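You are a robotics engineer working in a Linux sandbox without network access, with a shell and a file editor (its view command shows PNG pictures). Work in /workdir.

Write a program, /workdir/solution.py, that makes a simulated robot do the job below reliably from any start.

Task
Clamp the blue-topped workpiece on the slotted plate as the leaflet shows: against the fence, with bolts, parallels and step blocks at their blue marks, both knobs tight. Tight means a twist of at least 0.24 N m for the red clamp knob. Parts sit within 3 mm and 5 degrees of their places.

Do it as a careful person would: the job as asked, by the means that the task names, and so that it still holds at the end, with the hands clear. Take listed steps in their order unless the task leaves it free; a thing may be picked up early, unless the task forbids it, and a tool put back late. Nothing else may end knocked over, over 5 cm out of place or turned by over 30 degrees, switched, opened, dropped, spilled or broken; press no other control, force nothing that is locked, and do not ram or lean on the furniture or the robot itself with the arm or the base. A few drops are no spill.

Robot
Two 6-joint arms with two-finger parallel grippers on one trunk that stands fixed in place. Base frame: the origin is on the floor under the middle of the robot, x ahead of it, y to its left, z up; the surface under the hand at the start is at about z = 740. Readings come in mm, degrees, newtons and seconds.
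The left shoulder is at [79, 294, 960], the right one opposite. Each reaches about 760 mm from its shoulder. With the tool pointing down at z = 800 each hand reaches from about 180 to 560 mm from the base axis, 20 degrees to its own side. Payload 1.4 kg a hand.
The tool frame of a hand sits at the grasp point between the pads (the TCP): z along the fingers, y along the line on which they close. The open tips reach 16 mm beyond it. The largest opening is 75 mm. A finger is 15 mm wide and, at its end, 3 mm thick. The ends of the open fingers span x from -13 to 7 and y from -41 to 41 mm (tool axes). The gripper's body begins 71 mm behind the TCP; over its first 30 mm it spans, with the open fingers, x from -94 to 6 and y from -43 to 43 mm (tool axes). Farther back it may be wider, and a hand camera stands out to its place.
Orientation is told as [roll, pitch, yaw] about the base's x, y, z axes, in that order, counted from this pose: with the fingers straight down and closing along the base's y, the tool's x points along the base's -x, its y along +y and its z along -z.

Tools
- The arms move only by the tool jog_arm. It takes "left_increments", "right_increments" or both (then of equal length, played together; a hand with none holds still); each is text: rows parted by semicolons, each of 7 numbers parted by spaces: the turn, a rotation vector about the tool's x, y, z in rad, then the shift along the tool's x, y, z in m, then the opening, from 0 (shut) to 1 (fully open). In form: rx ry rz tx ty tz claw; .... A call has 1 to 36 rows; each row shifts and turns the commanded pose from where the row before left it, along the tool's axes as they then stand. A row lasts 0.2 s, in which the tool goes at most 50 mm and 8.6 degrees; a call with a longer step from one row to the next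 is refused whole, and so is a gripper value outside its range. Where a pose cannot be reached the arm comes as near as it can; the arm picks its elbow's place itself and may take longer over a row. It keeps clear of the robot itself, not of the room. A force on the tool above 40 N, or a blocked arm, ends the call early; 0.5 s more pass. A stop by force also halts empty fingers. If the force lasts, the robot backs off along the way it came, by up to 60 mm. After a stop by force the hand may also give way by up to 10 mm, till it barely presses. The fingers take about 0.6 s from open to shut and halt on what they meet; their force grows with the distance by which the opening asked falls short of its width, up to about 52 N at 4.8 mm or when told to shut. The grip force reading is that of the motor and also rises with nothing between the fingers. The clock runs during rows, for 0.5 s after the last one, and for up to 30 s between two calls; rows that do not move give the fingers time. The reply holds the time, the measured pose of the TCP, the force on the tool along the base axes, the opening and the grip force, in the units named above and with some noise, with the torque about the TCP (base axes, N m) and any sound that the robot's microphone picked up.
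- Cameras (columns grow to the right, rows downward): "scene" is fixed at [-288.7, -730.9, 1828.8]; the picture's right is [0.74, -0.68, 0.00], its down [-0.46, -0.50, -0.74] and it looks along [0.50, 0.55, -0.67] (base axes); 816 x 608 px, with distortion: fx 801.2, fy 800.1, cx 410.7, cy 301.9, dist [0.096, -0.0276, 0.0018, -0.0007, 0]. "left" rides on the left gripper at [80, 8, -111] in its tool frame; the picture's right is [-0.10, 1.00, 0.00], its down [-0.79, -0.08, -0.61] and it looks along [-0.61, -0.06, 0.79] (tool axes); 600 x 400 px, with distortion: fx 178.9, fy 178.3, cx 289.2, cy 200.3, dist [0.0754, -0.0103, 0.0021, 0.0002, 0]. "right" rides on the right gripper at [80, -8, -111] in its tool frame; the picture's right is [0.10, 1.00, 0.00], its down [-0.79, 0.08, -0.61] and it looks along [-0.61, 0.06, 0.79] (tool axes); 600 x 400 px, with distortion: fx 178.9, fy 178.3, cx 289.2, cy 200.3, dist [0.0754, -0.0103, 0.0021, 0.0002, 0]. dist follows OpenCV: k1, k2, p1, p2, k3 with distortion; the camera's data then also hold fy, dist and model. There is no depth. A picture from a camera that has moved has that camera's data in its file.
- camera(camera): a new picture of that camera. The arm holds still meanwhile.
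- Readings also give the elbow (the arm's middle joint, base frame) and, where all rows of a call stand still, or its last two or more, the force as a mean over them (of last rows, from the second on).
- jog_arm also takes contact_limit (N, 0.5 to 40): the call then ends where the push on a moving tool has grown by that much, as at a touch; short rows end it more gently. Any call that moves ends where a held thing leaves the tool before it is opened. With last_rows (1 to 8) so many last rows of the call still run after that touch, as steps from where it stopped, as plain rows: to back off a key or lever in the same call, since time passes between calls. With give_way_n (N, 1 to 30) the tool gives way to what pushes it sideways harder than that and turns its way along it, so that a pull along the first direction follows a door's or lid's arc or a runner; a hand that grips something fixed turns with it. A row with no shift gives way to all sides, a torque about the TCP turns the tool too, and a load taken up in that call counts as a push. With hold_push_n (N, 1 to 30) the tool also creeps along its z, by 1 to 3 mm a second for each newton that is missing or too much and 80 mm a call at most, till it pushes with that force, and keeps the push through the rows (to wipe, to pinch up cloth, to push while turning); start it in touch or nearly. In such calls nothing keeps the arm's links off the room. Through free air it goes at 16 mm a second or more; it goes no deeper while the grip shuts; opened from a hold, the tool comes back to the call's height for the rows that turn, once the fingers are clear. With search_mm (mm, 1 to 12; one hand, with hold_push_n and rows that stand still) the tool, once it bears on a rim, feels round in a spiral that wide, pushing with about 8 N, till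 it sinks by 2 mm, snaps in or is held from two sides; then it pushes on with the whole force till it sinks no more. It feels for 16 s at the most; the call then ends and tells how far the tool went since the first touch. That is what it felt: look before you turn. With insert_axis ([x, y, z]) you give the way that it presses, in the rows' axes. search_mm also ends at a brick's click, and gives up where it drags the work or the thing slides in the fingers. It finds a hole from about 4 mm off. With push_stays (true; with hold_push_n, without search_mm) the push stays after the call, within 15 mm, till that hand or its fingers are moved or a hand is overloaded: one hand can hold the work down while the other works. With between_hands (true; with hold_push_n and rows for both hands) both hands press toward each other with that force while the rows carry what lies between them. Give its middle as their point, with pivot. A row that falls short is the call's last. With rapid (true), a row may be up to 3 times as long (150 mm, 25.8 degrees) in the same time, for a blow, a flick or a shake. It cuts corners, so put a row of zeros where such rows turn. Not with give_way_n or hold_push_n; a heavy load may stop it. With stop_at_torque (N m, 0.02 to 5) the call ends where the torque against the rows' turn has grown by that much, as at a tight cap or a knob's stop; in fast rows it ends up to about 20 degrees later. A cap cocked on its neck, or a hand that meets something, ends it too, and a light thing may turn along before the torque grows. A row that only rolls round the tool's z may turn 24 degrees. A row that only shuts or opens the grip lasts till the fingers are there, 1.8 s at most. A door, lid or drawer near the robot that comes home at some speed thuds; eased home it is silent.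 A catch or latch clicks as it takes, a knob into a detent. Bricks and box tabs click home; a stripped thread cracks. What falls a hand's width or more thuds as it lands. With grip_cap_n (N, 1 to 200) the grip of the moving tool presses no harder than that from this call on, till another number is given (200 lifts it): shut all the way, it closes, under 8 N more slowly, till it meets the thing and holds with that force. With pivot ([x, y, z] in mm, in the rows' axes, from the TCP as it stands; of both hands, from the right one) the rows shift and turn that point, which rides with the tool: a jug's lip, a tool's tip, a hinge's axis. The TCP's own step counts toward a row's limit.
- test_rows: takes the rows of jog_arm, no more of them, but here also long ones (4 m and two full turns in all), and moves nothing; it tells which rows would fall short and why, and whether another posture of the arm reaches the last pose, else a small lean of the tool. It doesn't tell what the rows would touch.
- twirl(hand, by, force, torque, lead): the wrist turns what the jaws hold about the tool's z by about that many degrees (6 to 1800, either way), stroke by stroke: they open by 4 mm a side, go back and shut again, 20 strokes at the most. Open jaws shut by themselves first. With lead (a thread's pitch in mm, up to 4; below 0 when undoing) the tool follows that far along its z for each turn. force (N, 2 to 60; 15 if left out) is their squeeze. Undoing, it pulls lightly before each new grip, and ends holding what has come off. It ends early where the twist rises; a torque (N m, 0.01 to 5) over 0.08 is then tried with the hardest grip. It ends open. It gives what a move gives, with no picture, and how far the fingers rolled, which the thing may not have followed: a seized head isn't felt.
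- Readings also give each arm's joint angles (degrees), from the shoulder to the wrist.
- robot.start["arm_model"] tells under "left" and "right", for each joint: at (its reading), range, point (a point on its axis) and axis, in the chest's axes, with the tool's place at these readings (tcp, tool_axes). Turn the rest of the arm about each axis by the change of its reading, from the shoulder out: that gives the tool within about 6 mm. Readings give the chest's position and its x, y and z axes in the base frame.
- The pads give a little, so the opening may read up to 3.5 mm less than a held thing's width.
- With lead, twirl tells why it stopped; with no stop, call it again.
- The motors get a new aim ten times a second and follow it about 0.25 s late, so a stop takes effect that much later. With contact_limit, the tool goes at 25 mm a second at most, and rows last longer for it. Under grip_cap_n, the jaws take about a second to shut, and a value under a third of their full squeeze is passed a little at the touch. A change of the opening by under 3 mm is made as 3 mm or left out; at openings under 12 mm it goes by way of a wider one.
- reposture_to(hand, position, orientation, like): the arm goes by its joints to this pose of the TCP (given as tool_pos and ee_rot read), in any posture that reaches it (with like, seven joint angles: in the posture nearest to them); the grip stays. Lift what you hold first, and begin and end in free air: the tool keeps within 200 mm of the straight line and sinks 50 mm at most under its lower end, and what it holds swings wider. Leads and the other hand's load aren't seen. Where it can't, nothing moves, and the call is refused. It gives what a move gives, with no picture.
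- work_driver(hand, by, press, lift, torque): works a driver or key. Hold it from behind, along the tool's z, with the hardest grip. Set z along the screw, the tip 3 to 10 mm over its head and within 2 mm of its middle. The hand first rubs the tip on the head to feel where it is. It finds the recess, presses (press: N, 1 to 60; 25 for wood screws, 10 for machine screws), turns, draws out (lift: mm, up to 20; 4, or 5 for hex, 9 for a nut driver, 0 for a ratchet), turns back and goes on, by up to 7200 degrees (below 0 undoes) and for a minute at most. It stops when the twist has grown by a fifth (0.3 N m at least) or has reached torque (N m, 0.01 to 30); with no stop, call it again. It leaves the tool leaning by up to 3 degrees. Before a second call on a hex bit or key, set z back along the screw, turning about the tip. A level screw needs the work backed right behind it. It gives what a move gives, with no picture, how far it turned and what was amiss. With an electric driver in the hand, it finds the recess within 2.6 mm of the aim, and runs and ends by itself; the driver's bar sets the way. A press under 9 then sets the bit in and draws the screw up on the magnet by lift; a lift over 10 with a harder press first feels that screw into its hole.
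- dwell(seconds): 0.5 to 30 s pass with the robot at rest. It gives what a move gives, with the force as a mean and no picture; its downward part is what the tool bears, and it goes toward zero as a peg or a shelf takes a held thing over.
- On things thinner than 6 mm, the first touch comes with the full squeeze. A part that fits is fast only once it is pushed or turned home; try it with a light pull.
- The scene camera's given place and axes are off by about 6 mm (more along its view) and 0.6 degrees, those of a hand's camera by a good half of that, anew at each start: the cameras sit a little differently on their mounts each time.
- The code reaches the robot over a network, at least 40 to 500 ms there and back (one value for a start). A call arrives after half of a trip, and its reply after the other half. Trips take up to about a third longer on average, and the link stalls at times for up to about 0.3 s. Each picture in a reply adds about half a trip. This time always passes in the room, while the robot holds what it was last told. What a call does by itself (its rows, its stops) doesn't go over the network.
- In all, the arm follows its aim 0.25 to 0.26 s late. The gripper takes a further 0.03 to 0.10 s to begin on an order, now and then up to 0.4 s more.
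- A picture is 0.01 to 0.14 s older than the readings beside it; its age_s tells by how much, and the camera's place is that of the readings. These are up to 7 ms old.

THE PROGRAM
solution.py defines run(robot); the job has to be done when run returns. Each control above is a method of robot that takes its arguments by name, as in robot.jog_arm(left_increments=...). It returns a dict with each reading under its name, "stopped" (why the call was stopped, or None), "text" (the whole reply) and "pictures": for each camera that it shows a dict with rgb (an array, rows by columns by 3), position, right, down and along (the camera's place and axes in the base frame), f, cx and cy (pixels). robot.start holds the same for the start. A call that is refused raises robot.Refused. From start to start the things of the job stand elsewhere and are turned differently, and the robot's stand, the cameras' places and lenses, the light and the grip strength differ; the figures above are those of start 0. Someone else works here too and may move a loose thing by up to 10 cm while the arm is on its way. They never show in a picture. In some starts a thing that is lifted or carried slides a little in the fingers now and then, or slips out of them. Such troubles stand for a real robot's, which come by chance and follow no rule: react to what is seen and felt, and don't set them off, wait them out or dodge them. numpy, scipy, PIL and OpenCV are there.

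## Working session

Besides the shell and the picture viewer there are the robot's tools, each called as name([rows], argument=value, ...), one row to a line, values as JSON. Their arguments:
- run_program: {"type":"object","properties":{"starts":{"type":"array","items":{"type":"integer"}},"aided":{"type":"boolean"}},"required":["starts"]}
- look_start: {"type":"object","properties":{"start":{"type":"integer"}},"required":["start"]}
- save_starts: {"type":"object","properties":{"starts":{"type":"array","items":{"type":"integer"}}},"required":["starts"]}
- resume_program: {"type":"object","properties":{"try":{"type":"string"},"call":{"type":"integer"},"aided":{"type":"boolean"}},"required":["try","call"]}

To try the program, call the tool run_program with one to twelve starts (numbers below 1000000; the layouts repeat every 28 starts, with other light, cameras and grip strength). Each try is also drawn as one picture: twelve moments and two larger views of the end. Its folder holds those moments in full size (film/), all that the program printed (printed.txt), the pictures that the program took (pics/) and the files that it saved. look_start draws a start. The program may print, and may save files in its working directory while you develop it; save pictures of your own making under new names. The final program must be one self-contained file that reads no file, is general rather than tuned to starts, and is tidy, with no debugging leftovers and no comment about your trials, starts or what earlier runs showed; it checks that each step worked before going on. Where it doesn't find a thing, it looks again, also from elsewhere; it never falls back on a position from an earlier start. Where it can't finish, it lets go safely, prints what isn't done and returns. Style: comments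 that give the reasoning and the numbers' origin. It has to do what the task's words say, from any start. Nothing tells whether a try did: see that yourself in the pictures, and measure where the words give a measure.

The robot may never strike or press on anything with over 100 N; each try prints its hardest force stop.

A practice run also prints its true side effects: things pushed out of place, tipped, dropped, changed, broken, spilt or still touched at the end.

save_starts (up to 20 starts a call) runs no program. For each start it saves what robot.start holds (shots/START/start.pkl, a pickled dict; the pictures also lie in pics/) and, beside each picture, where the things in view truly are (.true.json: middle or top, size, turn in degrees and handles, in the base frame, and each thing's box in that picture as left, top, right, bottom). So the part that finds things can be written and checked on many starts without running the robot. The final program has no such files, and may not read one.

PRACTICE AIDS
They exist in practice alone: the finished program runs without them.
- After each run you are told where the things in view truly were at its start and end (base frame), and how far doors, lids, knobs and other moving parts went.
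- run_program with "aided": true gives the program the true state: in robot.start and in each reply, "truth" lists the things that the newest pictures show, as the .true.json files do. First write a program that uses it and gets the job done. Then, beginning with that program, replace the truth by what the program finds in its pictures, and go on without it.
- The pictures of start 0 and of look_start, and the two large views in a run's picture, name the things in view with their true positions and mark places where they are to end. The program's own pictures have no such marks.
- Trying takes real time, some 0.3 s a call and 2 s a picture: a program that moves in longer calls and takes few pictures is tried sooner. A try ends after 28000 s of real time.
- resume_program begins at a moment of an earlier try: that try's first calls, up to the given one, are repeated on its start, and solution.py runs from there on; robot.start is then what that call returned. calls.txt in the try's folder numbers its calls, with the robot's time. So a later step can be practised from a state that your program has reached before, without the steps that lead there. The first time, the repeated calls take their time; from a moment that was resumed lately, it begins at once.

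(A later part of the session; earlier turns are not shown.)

run_program(starts=[3,25,19,20,24,6], aided=true)

```text
start 3: the program ran to its end; ended at 1798 s after 1077 calls; force stops 0; side effects: none; picture: runs/027_start3/film.png
truly, at the start (base frame, mm): stop fence middle [531.0, -80.0, 759.0], turned 153.0 degrees; blue-topped workpiece middle [262.0, 272.0, 750.0], turned -30.0 degrees; slot bolt middle [517.0, -248.0, 787.0], turned -86.0 degrees; short parallel middle [275.0, 88.0, 748.0], turned -17.0 degrees; tall step block middle [497.0, 155.0, 762.0], turned 91.0 degrees; strap clamp middle [429.0, 250.0, 745.0], turned -95.0 degrees; thick washer middle [367.0, -257.0, 759.0], turned -86.0 degrees; slot bolt middle [521.0, -316.0, 787.0], turned -86.0 degrees; short parallel middle [353.0, 219.0, 748.0], turned -7.0 degrees; tall step block middle [645.0, 259.0, 762.0], turned -64.0 degrees; strap clamp middle [578.0, 231.0, 745.0], turned -60.0 degrees; thick washer middle [371.0, -325.0, 759.0], turned -86.0 degrees; red clamp knob middle [292.0, -193.0, 750.0], turned -67.0 degrees; red clamp knob middle [223.0, -346.0, 750.0], turned -57.0 degrees; clamping kit board middle [409.0, -289.0, 752.0], turned -86.0 degrees; bearing cap middle [330.0, -405.0, 746.0], turned 0.0 degrees
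truly, at the end (base frame, mm): stop fence middle [432.0, -10.0, 779.0], turned -90.0 degrees; blue-topped workpiece middle [400.0, -10.0, 796.0], turned -90.0 degrees; slot bolt middle [400.0, 34.0, 795.0], turned -89.0 degrees; short parallel middle [388.0, -29.0, 778.0], turned -90.0 degrees; tall step block middle [400.0, -87.0, 792.0], turned -93.0 degrees; strap clamp middle [400.0, -64.0, 811.0], turned -90.0 degrees; thick washer middle [400.0, -52.0, 818.0], turned -70.0 degrees; slot bolt middle [401.0, -52.0, 795.0], turned -90.0 degrees; short parallel middle [387.0, 11.0, 778.0], turned 90.0 degrees; tall step block middle [400.0, 69.0, 792.0], turned 92.0 degrees; strap clamp middle [400.0, 46.0, 811.0], turned 91.0 degrees; thick washer middle [400.0, 33.0, 818.0], turned 60.0 degrees; red clamp knob middle [292.0, -193.0, 750.0], turned -67.0 degrees; red clamp knob middle [223.0, -346.0, 750.0], turned -57.0 degrees; short gib strip middle [273.0, -536.0, 751.0], turned 0.0 degrees; bearing cap middle [330.0, -405.0, 746.0], turned 0.0 degrees
Stopping: a knob could not be put in its place.
Not done: knob not placed, knob not placed.

start 25: the program ran to its end; ended at 3917 s after 2266 calls; force stops 0; side effects: none; picture: runs/027_start25/film.png
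truly, at the start (base frame, mm): stop fence middle [649.0, -379.0, 761.0], turned 136.0 degrees; blue-topped workpiece middle [386.0, 238.0, 750.0], turned 173.0 degrees; slot bolt middle [685.0, -319.0, 787.0], turned -88.0 degrees; short parallel middle [354.0, 42.0, 748.0], turned 159.0 degrees; tall step block middle [643.0, -61.0, 762.0], turned -21.0 degrees; strap clamp middle [522.0, 152.0, 745.0], turned -18.0 degrees; thick washer middle [535.0, -326.0, 759.0], turned -88.0 degrees; slot bolt middle [688.0, -387.0, 787.0], turned -88.0 degrees; short parallel middle [476.0, 239.0, 748.0], turned 176.0 degrees; tall step block middle [651.0, 169.0, 762.0], turned -34.0 degrees; strap clamp middle [582.0, 232.0, 745.0], turned -83.0 degrees; thick washer middle [538.0, -394.0, 759.0], turned -88.0 degrees; red clamp knob middle [382.0, -233.0, 750.0], turned -144.0 degrees; red clamp knob middle [391.0, -292.0, 750.0], turned 7.0 degrees; bearing cap middle [430.0, -455.0, 746.0], turned 0.0 degrees; bearing cap middle [525.0, -455.0, 746.0], turned 0.0 degrees
truly, at the end (base frame, mm): stop fence middle [532.0, -60.0, 779.0], turned 90.0 degrees; blue-topped workpiece middle [500.0, -61.0, 796.0], turned -90.0 degrees; slot bolt middle [500.0, -18.0, 795.0], turned -90.0 degrees; short parallel middle [488.0, -79.0, 778.0], turned 90.0 degrees; tall step block middle [499.0, -138.0, 792.0], turned -89.0 degrees; strap clamp middle [499.0, -115.0, 811.0], turned -89.0 degrees; thick washer middle [500.0, -80.0, 813.0], turned 136.0 degrees; slot bolt middle [500.0, -103.0, 795.0], turned -90.0 degrees; short parallel middle [489.0, -39.0, 778.0], turned -90.0 degrees; tall step block middle [501.0, 18.0, 792.0], turned 90.0 degrees; strap clamp middle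 [499.0, -5.0, 811.0], turned 90.0 degrees; thick washer middle [499.0, -103.0, 818.0], turned 24.0 degrees; red clamp knob middle [382.0, -233.0, 750.0], turned -144.0 degrees; red clamp knob middle [391.0, -292.0, 750.0], turned 7.0 degrees; carburetor parts board middle [315.0, 615.0, 752.0], turned 0.0 degrees; short gib strip middle [373.0, -586.0, 751.0], turned 0.0 degrees
Stopping: a washer could not be put in its place.
Not done: washer not placed, knob not placed, knob not placed.

start 19: the program ran to its end; ended at 3507 s after 2191 calls; force stops 0; side effects: none; picture: runs/027_start19/film.png
truly, at the start (base frame, mm): stop fence middle [492.0, -201.0, 751.0], turned 66.0 degrees; blue-topped workpiece middle [314.0, 171.0, 750.0], turned -21.0 degrees; slot bolt middle [583.0, -247.0, 787.0], turned -84.0 degrees; short parallel middle [396.0, 239.0, 748.0], turned 27.0 degrees; tall step block middle [607.0, 75.0, 762.0], turned -82.0 degrees; strap clamp middle [495.0, 254.0, 745.0], turned -92.0 degrees; thick washer middle [434.0, -263.0, 759.0], turned -84.0 degrees; slot bolt middle [590.0, -315.0, 787.0], turned -84.0 degrees; short parallel middle [319.0, 323.0, 748.0], turned 81.0 degrees; tall step block middle [717.0, 246.0, 762.0], turned 30.0 degrees; strap clamp middle [567.0, 234.0, 745.0], turned -101.0 degrees; thick washer middle [441.0, -330.0, 759.0], turned -84.0 degrees; red clamp knob middle [256.0, -270.0, 750.0], turned -158.0 degrees; red clamp knob middle [384.0, -302.0, 758.0], turned -168.0 degrees; short gib strip middle [323.0, -536.0, 751.0], turned 0.0 degrees; long gib strip middle [373.0, -548.0, 751.0], turned 0.0 degrees
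truly, at the end (base frame, mm): stop fence middle [482.0, -10.0, 779.0], turned -90.0 degrees; blue-topped workpiece middle [450.0, -10.0, 796.0], turned -90.0 degrees; slot bolt middle [450.0, 33.0, 796.0], turned -95.0 degrees; short parallel middle [438.0, -30.0, 778.0], turned 90.0 degrees; tall step block middle [450.0, -88.0, 792.0], turned 145.0 degrees; strap clamp middle [450.0, 46.0, 811.0], turned 88.0 degrees; thick washer middle [450.0, -53.0, 818.0], turned -28.0 degrees; slot bolt middle [450.0, -53.0, 796.0], turned -95.0 degrees; short parallel middle [438.0, 10.0, 778.0], turned -90.0 degrees; tall step block middle [450.0, 69.0, 792.0], turned 90.0 degrees; strap clamp middle [450.0, -63.0, 811.0], turned -91.0 degrees; thick washer middle [450.0, 33.0, 818.0], turned 119.0 degrees; red clamp knob middle [450.0, 33.0, 830.0], turned 174.0 degrees; red clamp knob middle [450.0, -53.0, 830.0], turned 55.0 degrees; short gib strip middle [323.0, -536.0, 751.0], turned 0.0 degrees; long gib strip middle [373.0, -548.0, 751.0], turned 0.0 degrees
The workpiece is clamped.

start 20: the program ran to its end; ended at 446 s after 288 calls; force stops 0; side effects: none; picture: runs/027_start20/film.png
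truly, at the start (base frame, mm): stop fence middle [406.0, -446.0, 759.0], turned -12.0 degrees; blue-topped workpiece middle [204.0, 15.0, 750.0], turned 166.0 degrees; slot bolt middle [477.0, -322.0, 787.0], turned -89.0 degrees; short parallel middle [285.0, 124.0, 748.0], turned 140.0 degrees; tall step block middle [473.0, -20.0, 762.0], turned -17.0 degrees; strap clamp middle [390.0, 182.0, 745.0], turned -92.0 degrees; thick washer middle [327.0, -326.0, 759.0], turned -89.0 degrees; slot bolt middle [479.0, -390.0, 787.0], turned -89.0 degrees; short parallel middle [406.0, 124.0, 748.0], turned 93.0 degrees; tall step block middle [557.0, 180.0, 762.0], turned -92.0 degrees; strap clamp middle [500.0, 87.0, 745.0], turned -79.0 degrees; thick washer middle [329.0, -394.0, 759.0], turned -89.0 degrees; red clamp knob middle [251.0, -380.0, 758.0], turned 138.0 degrees; red clamp knob middle [277.0, -479.0, 752.0], turned -94.0 degrees; clamping kit board middle [368.0, -359.0, 752.0], turned -89.0 degrees; knurled bowl nut middle [235.0, 565.0, 755.0], turned 0.0 degrees
truly, at the end (base frame, mm): stop fence middle [382.0, -110.0, 779.0], turned 90.0 degrees; blue-topped workpiece middle [204.0, 15.0, 750.0], turned 166.0 degrees; slot bolt middle [351.0, -67.0, 795.0], turned -90.0 degrees; short parallel middle [258.0, 106.0, 748.0], turned -30.0 degrees; tall step block middle [473.0, -20.0, 762.0], turned -17.0 degrees; strap clamp middle [390.0, 182.0, 745.0], turned -92.0 degrees; thick washer middle [327.0, -326.0, 759.0], turned -89.0 degrees; slot bolt middle [350.0, -153.0, 795.0], turned -91.0 degrees; short parallel middle [406.0, 124.0, 748.0], turned 93.0 degrees; tall step block middle [557.0, 180.0, 762.0], turned -92.0 degrees; strap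 clamp middle [500.0, 87.0, 745.0], turned -79.0 degrees; thick washer middle [329.0, -394.0, 759.0], turned -89.0 degrees; red clamp knob middle [251.0, -380.0, 758.0], turned 138.0 degrees; red clamp knob middle [277.0, -479.0, 752.0], turned -94.0 degrees; bearing cap middle [253.0, -495.0, 746.0], turned -11.0 degrees; bearing cap middle [375.0, -505.0, 746.0], turned 0.0 degrees
Stopping: a parallel could not be put in its place.
Not done: parallel not placed, parallel not placed, workpiece not placed, step block not placed, step block not placed, strap not placed, strap not placed, washer not placed, washer not placed, knob not placed, knob not placed.

start 24: the program ran to its end; ended at 1767 s after 1219 calls; force stops 0; side effects: none; picture: runs/027_start24/film.png
truly, at the start (base frame, mm): stop fence middle [422.0, -184.0, 759.0], turned 85.0 degrees; blue-topped workpiece middle [266.0, 270.0, 750.0], turned -119.0 degrees; slot bolt middle [477.0, -254.0, 787.0], turned -88.0 degrees; short parallel middle [315.0, 187.0, 748.0], turned -133.0 degrees; tall step block middle [494.0, 196.0, 762.0], turned -96.0 degrees; strap clamp middle [385.0, 322.0, 745.0], turned 57.0 degrees; thick washer middle [328.0, -261.0, 759.0], turned -88.0 degrees; slot bolt middle [480.0, -322.0, 787.0], turned -88.0 degrees; short parallel middle [468.0, 308.0, 748.0], turned -86.0 degrees; tall step block middle [646.0, 264.0, 762.0], turned 6.0 degrees; strap clamp middle [513.0, 259.0, 745.0], turned -163.0 degrees; thick washer middle [330.0, -328.0, 759.0], turned -88.0 degrees; red clamp knob middle [275.0, -185.0, 750.0], turned -51.0 degrees; red clamp knob middle [233.0, -349.0, 758.0], turned 156.0 degrees; clamping kit board middle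 [369.0, -293.0, 752.0], turned -88.0 degrees; bearing cap middle [330.0, -405.0, 746.0], turned 0.0 degrees
truly, at the end (base frame, mm): stop fence middle [432.0, -10.0, 779.0], turned 90.0 degrees; blue-topped workpiece middle [400.0, -11.0, 796.0], turned 90.0 degrees; slot bolt middle [401.0, 34.0, 795.0], turned -90.0 degrees; short parallel middle [388.0, -30.0, 778.0], turned -88.0 degrees; tall step block middle [400.0, -89.0, 792.0], turned -90.0 degrees; strap clamp middle [401.0, 44.0, 811.0], turned 90.0 degrees; thick washer middle [400.0, -62.0, 818.0], turned -26.0 degrees; slot bolt middle [400.0, -62.0, 795.0], turned -93.0 degrees; short parallel middle [388.0, 11.0, 778.0], turned -90.0 degrees; tall step block middle [400.0, 68.0, 792.0], turned 90.0 degrees; strap clamp middle [399.0, -64.0, 811.0], turned -90.0 degrees; thick washer middle [400.0, 33.0, 818.0], turned 59.0 degrees; red clamp knob middle [400.0, -61.0, 831.0], turned -38.0 degrees; red clamp knob middle [233.0, -349.0, 758.0], turned 156.0 degrees; short gib strip middle [273.0, -536.0, 751.0], turned 0.0 degrees; long gib strip middle [323.0, -548.0, 751.0], turned 0.0 degrees
Stopping: a knob could not be put in its place.
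Not done: knob not placed, knob not placed.

start 6: the program ran to its end; ended at 3089 s after 1884 calls; force stops 0; side effects: none; picture: runs/027_start6/film.png
truly, at the start (base frame, mm): stop fence middle [509.0, -311.0, 767.0], turned -96.0 degrees; blue-topped workpiece middle [369.0, 172.0, 750.0], turned 22.0 degrees; slot bolt middle [618.0, -311.0, 787.0], turned -91.0 degrees; short parallel middle [450.0, 150.0, 748.0], turned -137.0 degrees; tall step block middle [641.0, 75.0, 762.0], turned 173.0 degrees; strap clamp middle [546.0, 270.0, 745.0], turned 89.0 degrees; thick washer middle [468.0, -308.0, 759.0], turned -91.0 degrees; slot bolt middle [617.0, -379.0, 787.0], turned -91.0 degrees; short parallel middle [584.0, 190.0, 748.0], turned -93.0 degrees; tall step block middle [733.0, 207.0, 762.0], turned 105.0 degrees; strap clamp middle [671.0, 172.0, 745.0], turned -113.0 degrees; thick washer middle [467.0, -376.0, 759.0], turned -91.0 degrees; red clamp knob middle [389.0, -242.0, 750.0], turned -172.0 degrees; red clamp knob middle [332.0, -334.0, 750.0], turned 177.0 degrees; float bowl middle [260.0, 615.0, 766.0], turned 0.0 degrees; red sealing washer middle [330.0, 615.0, 758.0], turned 0.0 degrees
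truly, at the end (base frame, mm): stop fence middle [532.0, -60.0, 779.0], turned -90.0 degrees; blue-topped workpiece middle [500.0, -61.0, 796.0], turned 90.0 degrees; slot bolt middle [499.0, -17.0, 795.0], turned -91.0 degrees; short parallel middle [488.0, -80.0, 778.0], turned -90.0 degrees; tall step block middle [500.0, -139.0, 792.0], turned -90.0 degrees; strap clamp middle [496.0, -6.0, 811.0], turned 100.0 degrees; thick washer middle [468.0, -308.0, 759.0], turned -91.0 degrees; slot bolt middle [501.0, -103.0, 795.0], turned -90.0 degrees; short parallel middle [488.0, -40.0, 778.0], turned -90.0 degrees; tall step block middle [500.0, 20.0, 792.0], turned 89.0 degrees; strap clamp middle [500.0, -116.0, 811.0], turned -90.0 degrees; thick washer middle [467.0, -376.0, 759.0], turned -91.0 degrees; red clamp knob middle [389.0, -242.0, 750.0], turned -172.0 degrees; red clamp knob middle [332.0, -334.0, 750.0], turned 177.0 degrees; short gib strip middle [373.0, -586.0, 751.0], turned 0.0 degrees; bearing cap middle [430.0, -455.0, 746.0], turned 0.0 degrees
Stopping: a strap could not be put in its place.
Not done: strap not placed, washer not placed, washer not placed, knob not placed, knob not placed.
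```

```bash
cd /workdir && for s in 3 25 19 20 24 6; do echo "== $s"; grep -E "^(PRINT|DONE)" runs/027_start$s/dbg.txt | cut -c1-110 | awk '/^DONE/{printf "%s%s ", $2,$3; next}{print ""; printf "%s", $0}' ; echo; done
```

```text
== 3
bolt1 bolt-1 fence0 parallel-1 parallel1 workpiece0 
PRINT Mishap: a step block is 8.1 mm off its place. t=667
PRINT Mishap: a step block is 1.9 mm off its place. t=685stepblock stepblock 
PRINT Mishap: a strap is 2.7 mm off its place. t=904
PRINT Mishap: a strap is 2.5 mm off its place. t=985strap-1 strap1 washer-1 washer1 
PRINT Mishap: a knob is not where it was expected. t=1397
PRINT Mishap: a knob is not where it was expected. t=1431
PRINT Mishap: the fingers did not get down round a knob. t=1475
PRINT Mishap: the fingers did not get down round a knob. t=1520
PRINT Mishap: the fingers did not get down round a knob. t=1565
PRINT Mishap: the fingers did not get down round a knob. t=1610
PRINT Mishap: the fingers did not get down round a knob. t=1657
PRINT Mishap: the fingers did not get down round a knob. t=1701
PRINT Mishap: the fingers did not get down round a knob. t=1746
PRINT Mishap: the fingers did not get down round a knob. t=1790
PRINT Stopping: a knob could not be put in its place. t=1790
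PRINT Not done: knob not placed, knob not placed. t=1798
== 25
bolt1 bolt-1 fence0 parallel-1 parallel1 workpiece0 stepblock 
PRINT Mishap: a step block is 3.7 mm off its place. t=1001
PRINT Mishap: a step block met something before it was down. t=1089
PRINT Mishap: a step block is 7.9 mm off its place. t=1206stepblock strap-1 strap1 
PRINT Mishap: a washer is not where it was expected. t=1627washer-1 
PRINT Mishap: a washer was not found. t=1922
PRINT Mishap: a washer was not found. t=2144
PRINT Mishap: a washer was not found. t=2366
PRINT Mishap: a washer was not found. t=2595
PRINT Mishap: a washer was not found. t=2816
PRINT Mishap: a washer was not found. t=3038
PRINT Mishap: a washer was not found. t=3259
PRINT Mishap: a washer was not found. t=3470
PRINT Mishap: a washer was not found. t=3685
PRINT Mishap: a washer was not found. t=3910
PRINT Stopping: a washer could not be put in its place. t=3910
PRINT Not done: washer not placed, knob not placed, knob not placed. t=3917
== 19
bolt1 bolt-1 
PRINT Mishap: the right arm was stopped (stopped in row 9 (right hand): the held thing left the tool; the commfence0 
PRINT Mishap: a parallel is 3.5 mm off its place. t=657
PRINT Mishap: a parallel is 2.9 mm off its place. t=751parallel-1 
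PRINT Mishap: a parallel is not where it was expected. t=882
PRINT Mishap: a parallel is 2.0 mm off its place. t=989
PRINT Mishap: a parallel is 2.2 mm off its place. t=1002parallel1 workpiece0 stepblock 
PRINT Mishap: a step block is 2.7 mm off its place. t=1434
PRINT Mishap: a step block is 2.4 mm off its place. t=1566stepblock strap-1 strap1 washer-1 washer1 
PRINT Mishap: a knob is 2.1 mm off its place. t=2785knob-1 knob1 
PRINT The workpiece is clamped. t=3506
== 20
bolt1 
PRINT Mishap: a bolt met something before it was down. t=240bolt-1 fence0 
PRINT Mishap: a parallel met something before it was down. t=428
PRINT Mishap: the left arm fell short of its aim. t=446
PRINT Mishap: a pose is out of the left arm's reach. t=446
PRINT Mishap: a pose is out of the left arm's reach. t=446
PRINT Mishap: a pose is out of the left arm's reach. t=446
PRINT Mishap: a pose is out of the left arm's reach. t=446
PRINT Mishap: a pose is out of the left arm's reach. t=446
PRINT Mishap: a pose is out of the left arm's reach. t=446
PRINT Mishap: a pose is out of the left arm's reach. t=446
PRINT Mishap: a pose is out of the left arm's reach. t=446
PRINT Stopping: a parallel could not be put in its place. t=446
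PRINT Not done: parallel not placed, parallel not placed, workpiece not placed, step block not placed, step bl
== 24
bolt1 bolt-1 fence0 parallel-1 parallel1 workpiece0 stepblock stepblock strap-1 
PRINT Mishap: a strap is 3.2 mm off its place. t=890strap1 washer-1 washer1 
PRINT Mishap: a knob is not where it was expected. t=1145
PRINT Mishap: the fingers missed a knob. t=1506
PRINT Mishap: the fingers did not get down round a knob. t=1524
PRINT Mishap: the fingers missed a knob. t=1605
PRINT Mishap: a knob is not where it was expected. t=1611
PRINT Mishap: the fingers did not get down round a knob. t=1630
PRINT Mishap: a knob is not where it was expected. t=1636
PRINT Mishap: the fingers missed a knob. t=1656
PRINT Mishap: the fingers missed a knob. t=1697
PRINT Mishap: the fingers missed a knob. t=1757
PRINT Stopping: a knob could not be put in its place. t=1757
PRINT Not done: knob not placed, knob not placed. t=1767
== 6
bolt1 bolt-1 fence0 
PRINT Mishap: a parallel is 1.9 mm off its place. t=376parallel-1 
PRINT Mishap: a parallel is 1.9 mm off its place. t=494parallel1 
PRINT Mishap: a workpiece is 2.7 mm off its place. t=673workpiece0 
PRINT Mishap: a step block does not sit in the fingers as it should. t=792
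PRINT Mishap: a step block is 2.4 mm off its place. t=896stepblock 
PRINT Mishap: a step block is not where it was expected. t=961
PRINT Mishap: a step block is 3.4 mm off its place. t=1016
PRINT Mishap: a step block met something before it was down. t=1240stepblock strap-1 
PRINT Mishap: a strap is 2.9 mm off its place. t=1534
PRINT Mishap: a strap is not where it was expected. t=1567
PRINT Mishap: a strap is not where it was expected. t=1667
PRINT Mishap: a strap was not found. t=1835
PRINT Mishap: a strap was not found. t=2044
PRINT Mishap: a strap was not found. t=2248
PRINT Mishap: a strap was not found. t=2455
PRINT Mishap: a strap was not found. t=2667
PRINT Mishap: a strap was not found. t=2862
PRINT Mishap: a strap is not where it was expected. t=3081
PRINT Stopping: a strap could not be put in its place. t=3081
PRINT Not done: strap not placed, washer not placed, washer not placed, knob not placed, knob not placed. t=30
```

```bash
cd /workdir && awk '/^STEP step block -1/{f=1} f' runs/027_start3/dbg.txt | grep -v "!! send" | head -75 | cut -c1-190
```

```text
STEP step block -1
    snap 110 l t=564 plate n=492 s=0.86 [ 0.4  0.6 -0.2  0.1 -0.   0.1]
    snap 111 l t=569 plate n=11 s=0.95 UNLOCKED
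   sightings step block [110, 111] 0.83+0.56 [ 97. 165.  -8.] | 0.61+0.27 [ 96. 173. -23.] | 0.45+0.11 [113. 175. -20.]
   sightings strap [110, 111] 0.36+0.16 [ 90. 183.   4.] | 0.32+0.09 [102. 156. -24.] | 0.29+0.19 [ 90. 166. -17.] | 0.37+0.09 [107. 172. -16.]
  inspect step block (97.4 165.4 -30.0 yaw 91.6 tilt 0.2) err [0.3 0.3 0.5] yaw 1 cpu 56
 pick step block left cost 3.2 w 25 tilt 15 q [ 19.  56.  72.  58. 105. 112.] hold [   6.    0.   20.   -0. -165.   -0.] to (0.0 -78.0 0.0 yaw -90.0 tilt 0.0)
     grip 41.0 -> 41.3
    snap 112 l t=575 plate n=237 s=0.85 [-0.1  0.4 -0.1  0.  -0.  -0. ]
     sight c=0.86 s=0.83 n=106
   track step block (97.6 165.4 -30.2 yaw 91.3 tilt 0.2) moved [-0.  -0.1 -0.2  0.  -0.  -0.3] err [0.5 0.3 0.3] yaw 0
    snap 113 l t=577 plate n=233 s=0.84 [ 0.2  0.  -0.2 -0.  -0.1 -0. ]
     sight c=0.86 s=0.86 n=106
   track step block (97.6 165.6 -30.4 yaw 91.5 tilt 0.2) moved [ 0.2 -0.1 -0.2  0.  -0.   0.1] err [0.6 0.6 0.1] yaw 0
     settle 0 [-0.79  0.97 -1.52 -0.04  0.15 -0.17] ()
     settle 0 [ 0.84  0.1  -0.47  0.12 -0.3   0.15] ()
     grip 0.0 -> 24.8
    snap 114 l t=585 plate n=234 s=0.82 [-0.4  0.5  0.4  0.   0.1 -0. ]
     load s=0.67 n=106 [-0.5 -0.   0.   0.1  0.6 -0.1] d2=10
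     load s=0.67 n=106 [-0.5 -0.  -0.   0.1  1.1 -0.1] d2=14
   see_load  (92.4 167.4 13.5 yaw 91.5 tilt 1.5) err [-0.1  0.4  0. ] yaw 0 T2
    snap 115 l t=592 plate n=405 s=0.90 [ 0.1 -1.3  0.8 -0.2 -0.1 -0.1]
     load s=0.67 n=106 [ 0.1 -0.   0.  -0.1 -0.2 -0.2] d2=1
     load s=0.67 n=106 [ 0.1 -0.   0.1 -0.1 -0.5 -0.2] d2=1
   see_load  (-5.7 -72.7 66.7 yaw -89.8 tilt 1.6) err [ 0.6 -0.2  0.2] yaw 0 T1
    snap 116 l t=598 plate n=306 s=0.87 [ 0.1 -0.1 -0.3 -0.1  0.1 -0. ]
     load s=0.56 n=101 [-0.1 -0.1  0.2 -0.1 -0.1 -0.3] d2=1
     load s=0.56 n=101 [-0.1 -0.1  0.3 -0.1 -0.4 -0.3] d2=1
   see_load  (-1.1 -81.6 4.8 yaw -90.2 tilt 0.6) err [-0.3 -0.4 -0.7] yaw -0 T1
     settle 4 [-0.54 -0.2  -0.92 -0.3   0.27 -0.01] ()
    snap 117 l t=603 plate n=304 s=0.89 [ 0.  -0.1 -0.1 -0.1  0.1 -0. ]
     load s=0.57 n=97 [-0.  -0.1  0.1 -0.1  0.1 -0.4] d2=4
     load s=0.57 n=98 [-0.  -0.1  0.1 -0.1  0.1 -0.4] d2=4
   see_load  (1.3 -78.7 5.2 yaw -90.0 tilt 0.6) err [ 0.1 -0.7 -0.3] yaw 0 T1
     settle 1 [-0.8  -0.25 -0.93 -0.31  0.34  0.11] ()
    snap 118 l t=604 plate n=304 s=0.90 [ 0.1 -0.1 -0.1 -0.   0.1 -0. ]
     load s=0.56 n=100 [ 0.  -0.1  0.1 -0.1  0.  -0.4] d2=3
     load s=0.56 n=99 [-0.  -0.1  0.1 -0.1 -0.  -0.4] d2=3
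   see_load  (1.5 -78.8 5.2 yaw -90.1 tilt 0.6) err [ 0.3 -0.8 -0.3] yaw -0 T1
     settle 0 [-0.51 -0.4  -0.85 -0.32  0.29  0.07] ()
  approach ->0.1 (1.1 -78.1 0.1 yaw -90.2 tilt 0.5) F [-1.6, 1.7, -0.9]
    snap 119 l t=608 plate n=297 s=0.88 [ 0.   0.1 -0.2 -0.   0.1  0. ]
  touch_down off 1.1 (0.9 -77.3 0.2 yaw -90.4 tilt 0.4) aim (0.0 -78.0 0.0 yaw -90.0 tilt 0.0)
    snap 120 l t=610 plate n=299 s=0.88 [-0.1 -0.3  0.4 -0.1  0.1 -0. ]
     load s=0.47 n=90 [ 0.   0.  -0.   0.1  0.1  0.1] d2=0
     load s=0.47 n=90 [ 0.   0.  -0.1  0.1  0.3  0.1] d2=0
   see_load  (0.3 -77.7 0.5 yaw -90.2 tilt 0.2) err [0.2 0.3 0. ] yaw -0 T1
     settle 7 [-0.28 -0.06  0.36  0.09  0.09 -0.38] ()
    snap 121 l t=618 plate n=300 s=0.90 [ 0.2 -0.1  0.1 -0.   0.  -0. ]
     load s=0.52 n=101 [-0.  -0.1 -0.  -0.   0.1 -0.1] d2=0
     load s=0.52 n=101 [-0.  -0.  -0.  -0.   0.2 -0.1] d2=0
   see_load  (0.8 -79.0 3.8 yaw -89.6 tilt 0.6) err [-0.3  0.1  0.3] yaw -1 T1
     settle 0 [ 0.18 -0.22  0.52  0.08  0.   -0.37] ()
  approach ->0.3 (0.9 -78.9 0.3 yaw -89.7 tilt 0.3) F [-2.7, 1.0, -0.8]
    snap 122 l t=622 plate n=299 s=0.88 [ 0.  -0.1 -0.1 -0.   0.1 -0.1]
  touch_down off 1.4 (0.7 -79.3 0.1 yaw -90.0 tilt 0.2) aim (0.0 -78.0 0.0 yaw -90.0 tilt 0.0)
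    snap 123 l t=623 plate n=293 s=0.89 [ 0.3 -0.2  0.2 -0.1  0.  -0. ]
     load s=0.58 n=89 [-0.1 -0.2  0.  -0.1 -0.1 -0.7] d2=4
     load s=0.58 n=89 [-0.1 -0.2  0.1 -0.1 -0.3 -0.7] d2=4
   see_load  (-1.8 -76.4 0.8 yaw -89.9 tilt 0.5) err [ 0.3 -0.5  0.3] yaw -1
     settle 8 [ 0.14 -0.24  0.05 -0.09 -0.   -0.03] ()
    snap 124 l t=633 plate n=301 s=0.90 [-0.2  0.  -0.2  0.   0.1 -0. ]
     load s=0.54 n=101 [-0.  -0.1 -0.  -0.   0.  -0.2] d2=1
     load s=0.54 n=101 [ 0.  -0.1 -0.  -0.   0.  -0.2] d2=1
   see_load  (0.7 -78.9 4.3 yaw -90.0 tilt 0.4) err [ 0.6 -0.8 -0.2] yaw -1 T1
     settle 0 [ 0.29 -0.35  0.   -0.07 -0.06 -0.06] ()
  approach ->1.4 (0.9 -78.7 1.4 yaw -90.0 tilt 0.4) F [0.7, 0.3, -2.2]
    snap 125 l t=636 plate n=300 s=0.88 [ 0.1 -0.1 -0.  -0.   0.  -0. ]
  touch_down off 2.9 (0.0 -80.9 0.2 yaw -89.5 tilt 0.3) aim (0.0 -78.0 0.0 yaw -90.0 tilt 0.0)
    snap 126 l t=638 plate n=306 s=0.88 [ 0.2  0.1  0.1 -0.   0.   0. ]
     load s=0.51 n=97 [ 0.4  0.2 -0.3  0.2 -0.2  0.5] d2=5
     load s=0.54 n=100 [ 0.7  0.3 -0.6  0.2 -0.4  0.5] d2=7
   see_load  (-0.2 -79.5 6.3 yaw -90.0 tilt 0.6) err [-0.3 -2.3 -1.2] yaw -0 T1
     settle 3 [-0.26  0.01 -1.2   0.22  0.12 -0.05] ()
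    snap 127 l t=642 plate n=302 s=0.90 [-0.   0.  -0.1 -0.   0.1  0. ]
```

```bash
cd /workdir && awk '/^STEP parallel -1/{f=1} f' runs/027_start20/dbg.txt | head -60 | cut -c1-230
```

```text
STEP parallel -1
    snap 76 l t=386 plate n=545 s=0.77 [-1.9 -0.9 -0.6 -0.   0.2 -0.2]
    snap 77 l t=393 plate n=298 s=0.81 [ 1.  -0.2 -0.7  0.1 -0.1  0. ]
   sightings parallel [76, 77] 0.71+0.65 [-64. 232. -20.] | 0.38+0.11 [-48. 209.   5.] | 0.29+0.07 [-47. 280.   3.]
  inspect parallel (-61.9 230.8 -28.5 yaw 139.7 tilt 16.1) err [ 1.4 -1.8  1.2] yaw -0 cpu 49
 pick parallel left cost 3.1 w 10 tilt 22 q [ 20.  22. 144.   1.  71.  70.] hold [  -2.   -0.   23. -119.  119.  -16.] to (-12.2 -20.0 0.0 yaw 90.0 tilt 0.0)
     grip 26.0 -> 26.1
    snap 78 l t=398 plate n=570 s=0.78 [ 0.5  0.6 -0.9  0.2  0.   0. ]
     sight c=0.80 s=0.83 n=78
   track parallel (-61.9 231.2 -28.5 yaw 139.7 tilt 16.0) moved [ 0.3 -0.3  0.1 -0.  -0.   0. ] err [ 1.4 -1.3  1.2] yaw -0
    snap 79 l t=401 plate n=464 s=0.80 [-0.7 -0.5 -0.1  0.   0.1 -0.1]
     sight c=0.47 s=0.56 n=96
   track parallel (-61.6 231.4 -28.5 yaw 139.9 tilt 16.0) moved [-0.2 -0.3 -0.1 -0.   0.   0.2] err [ 1.7 -1.2  1.2] yaw -0
     settle 1 [ 0.54 -1.12  0.39 -0.12  0.27 -0.28] ()
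     settle 1 [ 0.46  0.18 -0.14 -0.01  0.25  0.13] ()
     grip 0.0 -> 9.4
    snap 80 l t=409 plate n=574 s=0.77 [-0.2 -0.3  0.1  0.1 -0.1 -0.1]
     load s=0.45 n=67 [-0.6  0.2 -0.   0.2  0.1 -0.8] d2=8
     load s=0.52 n=69 [-1.5  0.   2.5  0.1  0.6 -0.7] d2=14
   see_load  (-62.5 231.9 25.6 yaw -39.7 tilt 16.2) err [0.9 0.4 0.3] yaw 1 T16
    snap 81 l t=418 plate n=939 s=0.84 [-0.5 -0.6  0.  -0.1  0.1 -0.1]
     load s=0.41 n=66 [ 0.1  0.4  0.1 -0.   0.1  0.2] d2=9
     load s=0.46 n=67 [-0.4  0.2  2.6 -0.1  0.6  0.3] d2=21
   see_load  (-19.2 -21.0 37.4 yaw 90.0 tilt 0.9) err [-0.1 -0.   3.4] yaw 1 T5
    snap 82 l t=422 plate n=896 s=0.84 [ 1.1  0.7  0.  -0.  -0.   0.2]
     load s=0.55 n=57 [ 0.5  0.2  0.2 -0.   0.3 -0.1] d2=4
     load s=0.58 n=59 [-0.3  0.1  2.1 -0.   0.2 -0.1] d2=11
   see_load  (-11.7 -22.6 5.2 yaw 89.4 tilt 0.8) err [-0.8 -0.5  3.2] yaw 0 T3
     settle 3 [ 0.05  0.35 -0.86  0.01  0.09 -0.23] ()
    snap 83 l t=425 plate n=904 s=0.84 [-0.1  0.3  0.   0.   0.  -0. ]
     load s=0.61 n=54 [ 0.4  0.2  0.2 -0.1  0.1 -0.1] d2=4
     load s=0.68 n=54 [-0.4  0.1  2.2 -0.2  0.5 -0.1] d2=12
   see_load  (-11.2 -21.4 5.3 yaw 90.2 tilt 0.6) err [-0.2 -0.3  3.3] yaw 1 T3
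     settle 0 [-0.46 -0.1  -0.97  0.01  0.09 -0.22] ()
  approach ->4.6 (-10.6 -22.1 4.6 yaw 90.4 tilt 0.6) F [-1.0, -0.4, 3.8]
PRINT Mishap: a parallel met something before it was down. t=428
     grip 0.0 -> 9.0
    snap 84 l t=435 plate n=729 s=0.75 [-0.7  1.5 -1.1  0.3  0.1 -0. ]
  !! send left [ 0.33 -9.18 -3.22 11.2  -1.05  0.32] [ 64.22  23.18 120.21  40.72 102.41 -54.59] ["left hand out of reach, approached as far as the arm can: row 11 (row 11: the arm would meet the robot's body; short by 4.0 mm and 
  !! send left [ 0.13 -5.91 -4.61 10.59 -0.67  0.1 ] [ 64.11  17.07 115.57  51.47 102.2  -54.59] [] [0.2, 1.3, -2.1] t=439
  !! send left [ 0.13 -5.97 -4.66 10.73 -0.67  0.1 ] [ 64.11  17.02 115.52  51.62 102.2  -54.59] [] [-0.1, 0.1, -3.1] t=441
     grip 18.7 -> 19.1
  !! send left [ 0.02 -2.54 -8.32 11.2  -0.4  -0.02] [ 63.8   11.58 104.25  67.86 102.29 -54.81] [] [-0.1, 0.9, -2.3] t=442
  !! send left [ -0.03   0.18 -11.21  11.1   -0.48   0.  ] [ 63.4   10.09  88.83  84.03 102.3  -55.08] [] [-0.7, -0.4, -1.6] t=444
  !! send left [ 16.82   1.68 -47.66  52.08  37.75  31.09] [ 61.24   9.9   84.49  87.2   98.31 -58.49] ['left hand out of reach, approached as far as the arm can: row 1 (row 1: joint 4 at its end (1 is at the shoulder); short by 7
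PRINT Mishap: the left arm fell short of its aim. t=446
PRINT Mishap: a pose is out of the left arm's reach. t=446
PRINT Mishap: a pose is out of the left arm's reach. t=446
PRINT Mishap: a pose is out of the left arm's reach. t=446
PRINT Mishap: a pose is out of the left arm's reach. t=446
PRINT Mishap: a pose is out of the left arm's reach. t=446
PRINT Mishap: a pose is out of the left arm's reach. t=446
PRINT Mishap: a pose is out of the left arm's reach. t=446
PRINT Mishap: a pose is out of the left arm's reach. t=446
PRINT Stopping: a parallel could not be put in its place. t=446
PRINT Not done: parallel not placed, parallel not placed, workpiece not placed, step block not placed, step block not placed, strap not placed, strap not placed, washer not placed, washer not placed, knob not placed, knob not plac
```

```bash
cd /workdir && awk '/^STEP step block -1/{f=1} f' runs/027_start3/dbg.txt | grep -v "!! send" | sed -n '75,125p' | grep -v "load s=" | cut -c1-170; cat ql.py
```

```text
    snap 127 l t=642 plate n=302 s=0.90 [-0.   0.  -0.1 -0.   0.1  0. ]
   see_load  (0.8 -79.4 5.8 yaw -90.0 tilt 0.7) err [-0.3 -2.1 -1.7] yaw 0 T1
     settle 0 [ 0.17  0.14 -1.51  0.28  0.02 -0.04] ()
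  approach ->3.2 (2.0 -79.8 3.2 yaw -90.0 tilt 0.7) F [-1.4, 1.0, -2.0]
    snap 128 l t=645 plate n=298 s=0.90 [ 0.2  0.   0.1 -0.   0.  -0. ]
  touch_down off 7.2 (1.9 -84.9 0.4 yaw -89.5 tilt 0.6) aim (0.0 -78.0 0.0 yaw -90.0 tilt 0.0)
     grip 41.7 -> 42.0
    snap 129 l t=651 plate n=366 s=0.85 [-0.4 -0.  -0.3  0.   0.1 -0. ]
     sight c=0.63 s=0.49 n=101
   track step block (0.2 -86.1 0.0 yaw -92.8 tilt 0.0) moved [ 0.4 -2.4  0.   0.   0.  -2.8] err [ 0.2 -9.1  0.5] yaw 0
    snap 130 r t=662 plate n=469 s=0.68 [-0.2 -0.1 -0.6 -0.1  0.1  0.1]
    snap 131 r t=667 plate n=535 s=0.72 [-1.   0.1 -0.8  0.1  0.3 -0. ]
  review step block (-0.3 -86.1 0.0 yaw -94.1 tilt 0.0) err [-0.3 -9.1  0.5] yaw -1
PRINT Mishap: a step block is 8.1 mm off its place. t=667
    snap 132 r t=671 plate n=615 s=0.67 [-0.2  0.7  0.5  0.1  0.   0. ]
    snap 133 r t=676 plate n=446 s=0.69 [ 0.4 -0.5 -0.4 -0.1  0.  -0. ]
   sightings step block [132, 133] 0.75+0.48 [  1. -77.  22.] | 0.53+0.36 [  0. -82.   3.] | 0.46+0.10 [   2. -100.   14.]
   sightings strap [132, 133] 0.45+0.20 [ -4. -65.   9.] | 0.37+0.22 [ -1. -99.  35.] | 0.34+0.12 [ 11. -78.   5.]
  inspect step block (0.6 -77.1 -0.8 yaw -93.4 tilt 0.1) err [ 0.7 -0.1 -0.3] yaw -0 cpu 62
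    snap 134 r t=680 plate n=382 s=0.71 [ 0.4 -0.3  0.1  0.   0.   0. ]
    snap 135 r t=685 plate n=524 s=0.72 [-1.4  0.5 -0.8  0.   0.2  0.1]
  review step block (0.5 -77.2 -0.7 yaw -93.8 tilt 0.1) err [ 0.5 -0.2 -0.2] yaw -1
PRINT Mishap: a step block is 1.9 mm off its place. t=685
    snap 136 r t=688 plate n=563 s=0.73 [0.  0.2 0.3 0.1 0.  0. ]
    snap 137 r t=693 plate n=455 s=0.69 [ 0.6 -0.6 -0.5 -0.1  0.  -0.1]
   sightings step block [136, 137] 0.76+0.41 [  1. -77.  22.] | 0.44+0.30 [  5. -86.   6.]
   sightings strap [136, 137] 0.51+0.23 [ -4. -65.   9.] | 0.44+0.26 [ -2. -99.  34.] | 0.35+0.10 [ 13. -80.   6.]
  inspect step block (0.6 -77.1 -0.4 yaw -93.2 tilt 0.0) err [ 0.6 -0.1  0.1] yaw -0 cpu 64
    snap 138 r t=696 plate n=376 s=0.71 [ 0.1 -0.1 -0.   0.   0.   0. ]
    snap 139 r t=702 plate n=520 s=0.72 [-1.1  0.3 -0.7  0.1  0.3  0.1]
  review step block (0.7 -77.1 -0.4 yaw -93.7 tilt 0.1) err [ 0.7 -0.1  0.1] yaw -1
DONE step block -1 (0.7 -77.1 -0.4 yaw -93.7 tilt 0.1) call 435 t=702 cpu 65
STEP step block 1
    snap 140 l t=711 plate n=0 s=0.00 UNLOCKED
    snap 141 l t=714 plate n=0 s=0.00 UNLOCKED
   sightings step block [140, 141] 0.86+0.65 [246. 270.  -8.] | 0.62+0.16 [243. 262. -23.] | 0.43+0.19 [264. 269. -27.] | 0.41+0.05 [258. 256. -17.]
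   sightings strap [140, 141] 0.44+0.15 [264. 287. -26.] | 0.41+0.21 [242. 260. -18.] | 0.34+0.06 [257. 269. -16.]
  inspect step block (245.4 269.8 -30.1 yaw -63.9 tilt 0.1) err [0.4 0.8 0.4] yaw 0 cpu 67
 pick step block left cost 6.6 w 27 tilt 38 q [ 10.  61.  63.  24. 112.  30.] hold [  14.    9.   36.  106. -106.  -36.] to (-125.0 20.0 -30.0 yaw 150.0 tilt 0.0)
     grip 43.0 -> 42.0
    snap 142 l t=721 plate n=0 s=0.00 UNLOCKED
     sight c=0.86 s=0.61 n=142
   track step block (245.5 270.4 -30.2 yaw -64.3 tilt 0.1) moved [-0.4  0.3 -0.1 -0.  -0.  -0.4] err [0.5 1.3 0.3] yaw -0
    snap 143 l t=722 plate n=0 s=0.00 UNLOCKED
     sight c=0.82 s=0.59 n=131
   track step block (245.2 270.3 -30.4 yaw -64.6 tilt 0.1) moved [-0.1 -0.3 -0.2 -0.  -0.  -0.3] err [0.2 1.3 0.1] yaw -1
     settle 0 [-0.4  -0.36 -1.66 -0.2   0.05 -0.2 ] ()
     settle 1 [ 1.06  0.15  0.59  0.04 -0.16  0.23] ()
     grip 0.0 -> 26.6
# ql.py run t0 t1 : fingertip position (approx, by the nearest snap's calibration), joint lag, force, torque
from dev import *
L=pickle.load(open(f'/workdir/runs/{sys.argv[1]}/log.pkl','rb'));Q=L['q']
T=[float(l.split()[1]) for l in open(f'/workdir/runs/{sys.argv[1]}/calls.txt')]
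for r in Q[(Q[:,0]>=float(sys.argv[2]))&(Q[:,0]<=float(sys.argv[3]))]:
    side=int(r[1]);s=min((s for s in L['snaps'] if (s['name']=='left')==(side>0)),key=lambda s:abs(s['q']-r[8:14]).max()+abs(T[min(s['call'],len(T))-1]-r[0])/50)
    m=Calibration(side);m.state[:6]=untwist(s['base']@m.ROUGH_PLATE);m.state[6:12]=backward(inv(s['base'])@s['tool'],side)-s['q']-m.error(s['q'],0,m.state*np.r_[np.ones(6),np.zeros(6),np.ones(21)])
    t=m.tool(r[8:14]);c=m.tool(r[2:8])
    print('%.0f'%r[0],'tip',(t@[0,0,16,1])[:3].round(1),'lag',(r[2:8]-r[8:14]).round(1),'F',r[14:17].round(0),'T',r[17:20],'w %.1f f %.0f'%tuple(r[20:22]))
```

```bash
cd /workdir && cat src/45_finder.py | sed -n 1,175p
```

```text
# ---------------------------------------------------------------- finding things

def level_grid(x, y, cell, height):
    x, y = np.meshgrid(np.arange(*x, cell), np.arange(*y, cell), indexing="ij")
    return np.stack([x, y, np.full(x.shape, height)], -1).astype(float)


def mosaic(views, points, paint, others=()):
    """Mean paint at a sheet of points, the nearer views weighing more, and the total weight."""
    total, weight = np.zeros((2,) + points.shape[:2], np.float32)
    for view in views:
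        distance = norm(points - view.eye, axis=-1)
        near = distance[::2, ::2] < 480  # every other cell will do for what is hidden
        near[near] = view.sees(points[::2, ::2][near], others)
        near = cv2.resize(np.uint8(near), distance.shape[::-1], interpolation=cv2.INTER_NEAREST)
        share = near * (200 / distance) ** 2
        total += share * view.painted(points, paint)
        weight += share
    return total / np.maximum(weight, 1e-6), weight


def pattern_poses(image, points, pattern, headings):
    """For each heading the pose where a flat pattern(x, y) best fits the image; best first."""
    cell = points[1, 0, 0] - points[0, 0, 0]
    sheet = level_grid((-240, 241), (-240, 241), cell, 0)
    found = []
    for heading in headings:
        x, y, _ = np.moveaxis(apply(turn(Z, -heading), sheet), -1, 0)
        match = cv2.filter2D(image, -1, pattern(x, y).astype(np.float32),
                             borderType=cv2.BORDER_CONSTANT)
        best = np.unravel_index(match.argmax(), match.shape)
        found.append((match[best], shift(*points[best]) @ turn(Z, heading)))
    return [pose for _, pose in sorted(found, key=lambda item: -item[0])]


def plate_guesses(view):
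    """Likely poses of the plate, from its pattern of red slots and pockets in a bright frame."""
    def pattern(x, y):
        x, y = abs(x), abs(y)
        sunk = (y > LAND_END) | (x < SLOT_HALF) | (abs(x - SLOT_PITCH) < SLOT_HALF)
        return (2.5 * (sunk & (x < RIM_X) & (y < RIM_Y))
                - ((x < RIM_X + RIM_WIDTH) & (y < RIM_Y + RIM_WIDTH)))

    points = level_grid((-260, 300), (-400, 400), 2.5, 0)
    red, weight = mosaic([view], points, lambda red, blue, light: red)
    red = np.where(weight > 0, red - np.median(red[weight > 0]), 0).clip(-0.3, 0.3)
    return pattern_poses(red, points, pattern, range(-24, 25, 4))[:4]


def table_brown(views):
    """The table's colour in a camera, from the strip that runs round the plate."""
    points = level_grid((-160, 190), (-200, 300), 8, TABLE).reshape(-1, 3)
    colours = [view.colours(view.project(points[view.sees(points, [(PLATE, np.eye(4))])])[None])[0]
               for view in views]
    return np.median(log_colour(np.vstack(colours)), 0)


def flat_doubt(pose, sideways, heading, height=0.5, lean=0.2):
    """A basis for Fit, for something that lies on a level surface."""
    return np.kron(np.eye(2), pose[:3, :3].T) * [sideways, sideways, height, lean, lean, heading]


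def best_fit(views, shape, guesses, basis):
    fits = [Fit(views, shape, guess, basis) for guess in guesses]
    return max(fits, key=lambda fit: fit.support * min(fit.count, 300))


def pale_outline(views, height, margin, headings):
    """The pose of something paler than the table; margin(x, y) is the distance outside its edge."""
    def pattern(x, y):
        distance = margin(x, y)
        return -np.sign(distance) * (abs(distance) < 9)

    points = level_grid((TABLE_FRONT, 300), (TABLE_RIGHT, TABLE_LEFT), 3, height)
    light, weight = mosaic(views, points, lambda red, blue, light: light, [(PLATE, np.eye(4))])
    seen = (weight > 0).astype(np.float32)
    around = cv2.GaussianBlur(light, (0, 0), 4) / (cv2.GaussianBlur(seen, (0, 0), 4) + 1e-6)
    # Clipping lets a long faint edge count for more than a short glaring one.
    return pattern_poses(seen * (light - around).clip(-0.08, 0.08), points, pattern, headings)[0]


def find_board(views):
    best = pale_outline(views, TABLE + 8, lambda x, y: np.maximum(abs(x) - 150, abs(y) - 62),
                        range(-90, 90, 3)) @ shift(z=-8)
    return best_fit(views, BOARD, best @ turns(2), flat_doubt(best, 3, 1.5))


def find_leaflet(views):
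    """The leaflet's pose, from the foot of its 436 mm wide sheet."""
    return pale_outline(views, TABLE, lambda x, y: np.where(x < 15, np.maximum(-x, abs(y) - 218), 99),
                        range(-12, 13))


def stencil(pieces, size):
    """The cells that convex pieces (corners counted in cells from the middle) cover, and a band
    round them."""
    inside = np.zeros((size, size), np.uint8)
    for piece in pieces:
        corners = ((piece + size // 2) * 16).astype(np.int32)
        cv2.fillConvexPoly(inside, cv2.convexHull(corners), 1, shift=4)
    band = cv2.dilate(inside, np.ones((7, 7), np.uint8)) - inside
    return inside.astype(np.float32), band.astype(np.float32)


def template(inside, band):
    return inside / (inside.sum() + 1) - band / (band.sum() + 1)


class Window:
    """How much of a paint one view shows on a small screen that stands at `centre` and faces it."""

    SIZE = 72

    def __init__(self, view, centre, half, paint, others):
        self.eye, self.centre, self.cell = view.eye, centre, 2 * half / self.SIZE
        self.ahead = unit(centre - view.eye)
        right = unit(np.cross(view.pose[:3, 1], self.ahead))
        self.axes = np.array([right, np.cross(self.ahead, right)])
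        steps = (np.indices((self.SIZE,) * 2)[::-1].transpose(1, 2, 0) - self.SIZE // 2) * self.cell
        points = centre + steps @ self.axes
        # Only what is well in front of the screen can hide the part.
        nearer = points[::2, ::2].reshape(-1, 3)
        nearer = nearer + 0.4 * half * unit(view.eye - nearer)
        coarse = view.sees(nearer, others).reshape(self.SIZE // 2, -1)
        self.open = np.kron(coarse, np.ones((2, 2))).astype(np.float32)
        self.paint = view.painted(points, paint)

    def silhouette(self, pieces, pose):
        rays = [apply(pose, piece) - self.eye for piece in pieces]
        scale = norm(self.centre - self.eye) / self.cell
        return stencil([scale * r @ self.axes.T / (r @ self.ahead)[:, None] for r in rays], self.SIZE)

    def contrast(self, pieces, pose):
        """Paint inside the silhouette less paint around it, and the share that is in sight."""
        inside, band = self.silhouette(pieces, pose)
        seen = [(area * self.open).sum() + 1 for area in (inside, band)]
        means = [(area * self.open * self.paint).sum() / n for area, n in zip((inside, band), seen)]
        return means[0] - means[1], (seen[0] - 1) / (inside.sum() + 1)

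    def slide(self, pieces, pose):
        """The best contrast within 10 cells of the pose, and the pose moved there on its level."""
        image = np.pad(self.open * (self.paint - 0.3), 10)
        match = cv2.matchTemplate(image, template(*self.silhouette(pieces, pose)), cv2.TM_CCORR)
        _, score, _, best = cv2.minMaxLoc(match)
        ray = self.centre - self.eye + (np.array(best) - 10) * self.cell @ self.axes
        moved = self.eye + ray * (self.centre - self.eye)[2] / min(ray[2], -1) - self.centre
        return score, shift(*moved) @ pose


class Sighting:
    """A guess at a part's pose, refined and scored in the views that show it best."""

    def __init__(self, views, kind, guess, basis, others, odds=0.0):
        views = closest_views(views, kind.middle(guess), others)
        # The guess may be turned about the part's middle rather than about its foot.
        swing = np.cross(kind.solid.middle, np.radians(basis[3:]), axisb=0, axisc=0)
        self.fit = Fit(views, kind.solid, guess, basis + np.vstack([swing, 0 * swing]), others)
        self.kind, self.pose, self.middle = kind, self.fit.pose, kind.middle(self.fit.pose)
        self.contrast = paint_contrast(views, kind.patch(self.pose), kind.paint, self.pose, others)
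        if kind.shiny:
            self.contrast += 0.5 * paint_contrast(views, kind.shiny, bright_steel, self.pose, others)
        # Most parts stand upright, so other attitudes must be clearly better to win.
        upright = abs((self.pose @ kind.symmetry)[:, 2, 2].max() - 1) < 0.1
        self.score = self.contrast + self.fit.support + odds - (0 if upright else 0.08)


def closest_views(views, point, others, count=3):
    around = point + 8 * np.vstack([np.eye(3), -np.eye(2, 3)])
    ranked = sorted((norm(view.eye - point) / view.sees(around, others).mean().clip(1e-3), i)
                    for i, view in enumerate(views))
    return [views[i] for cost, i in ranked[:count] if cost < min(600, 2.2 * ranked[0][0])]
```

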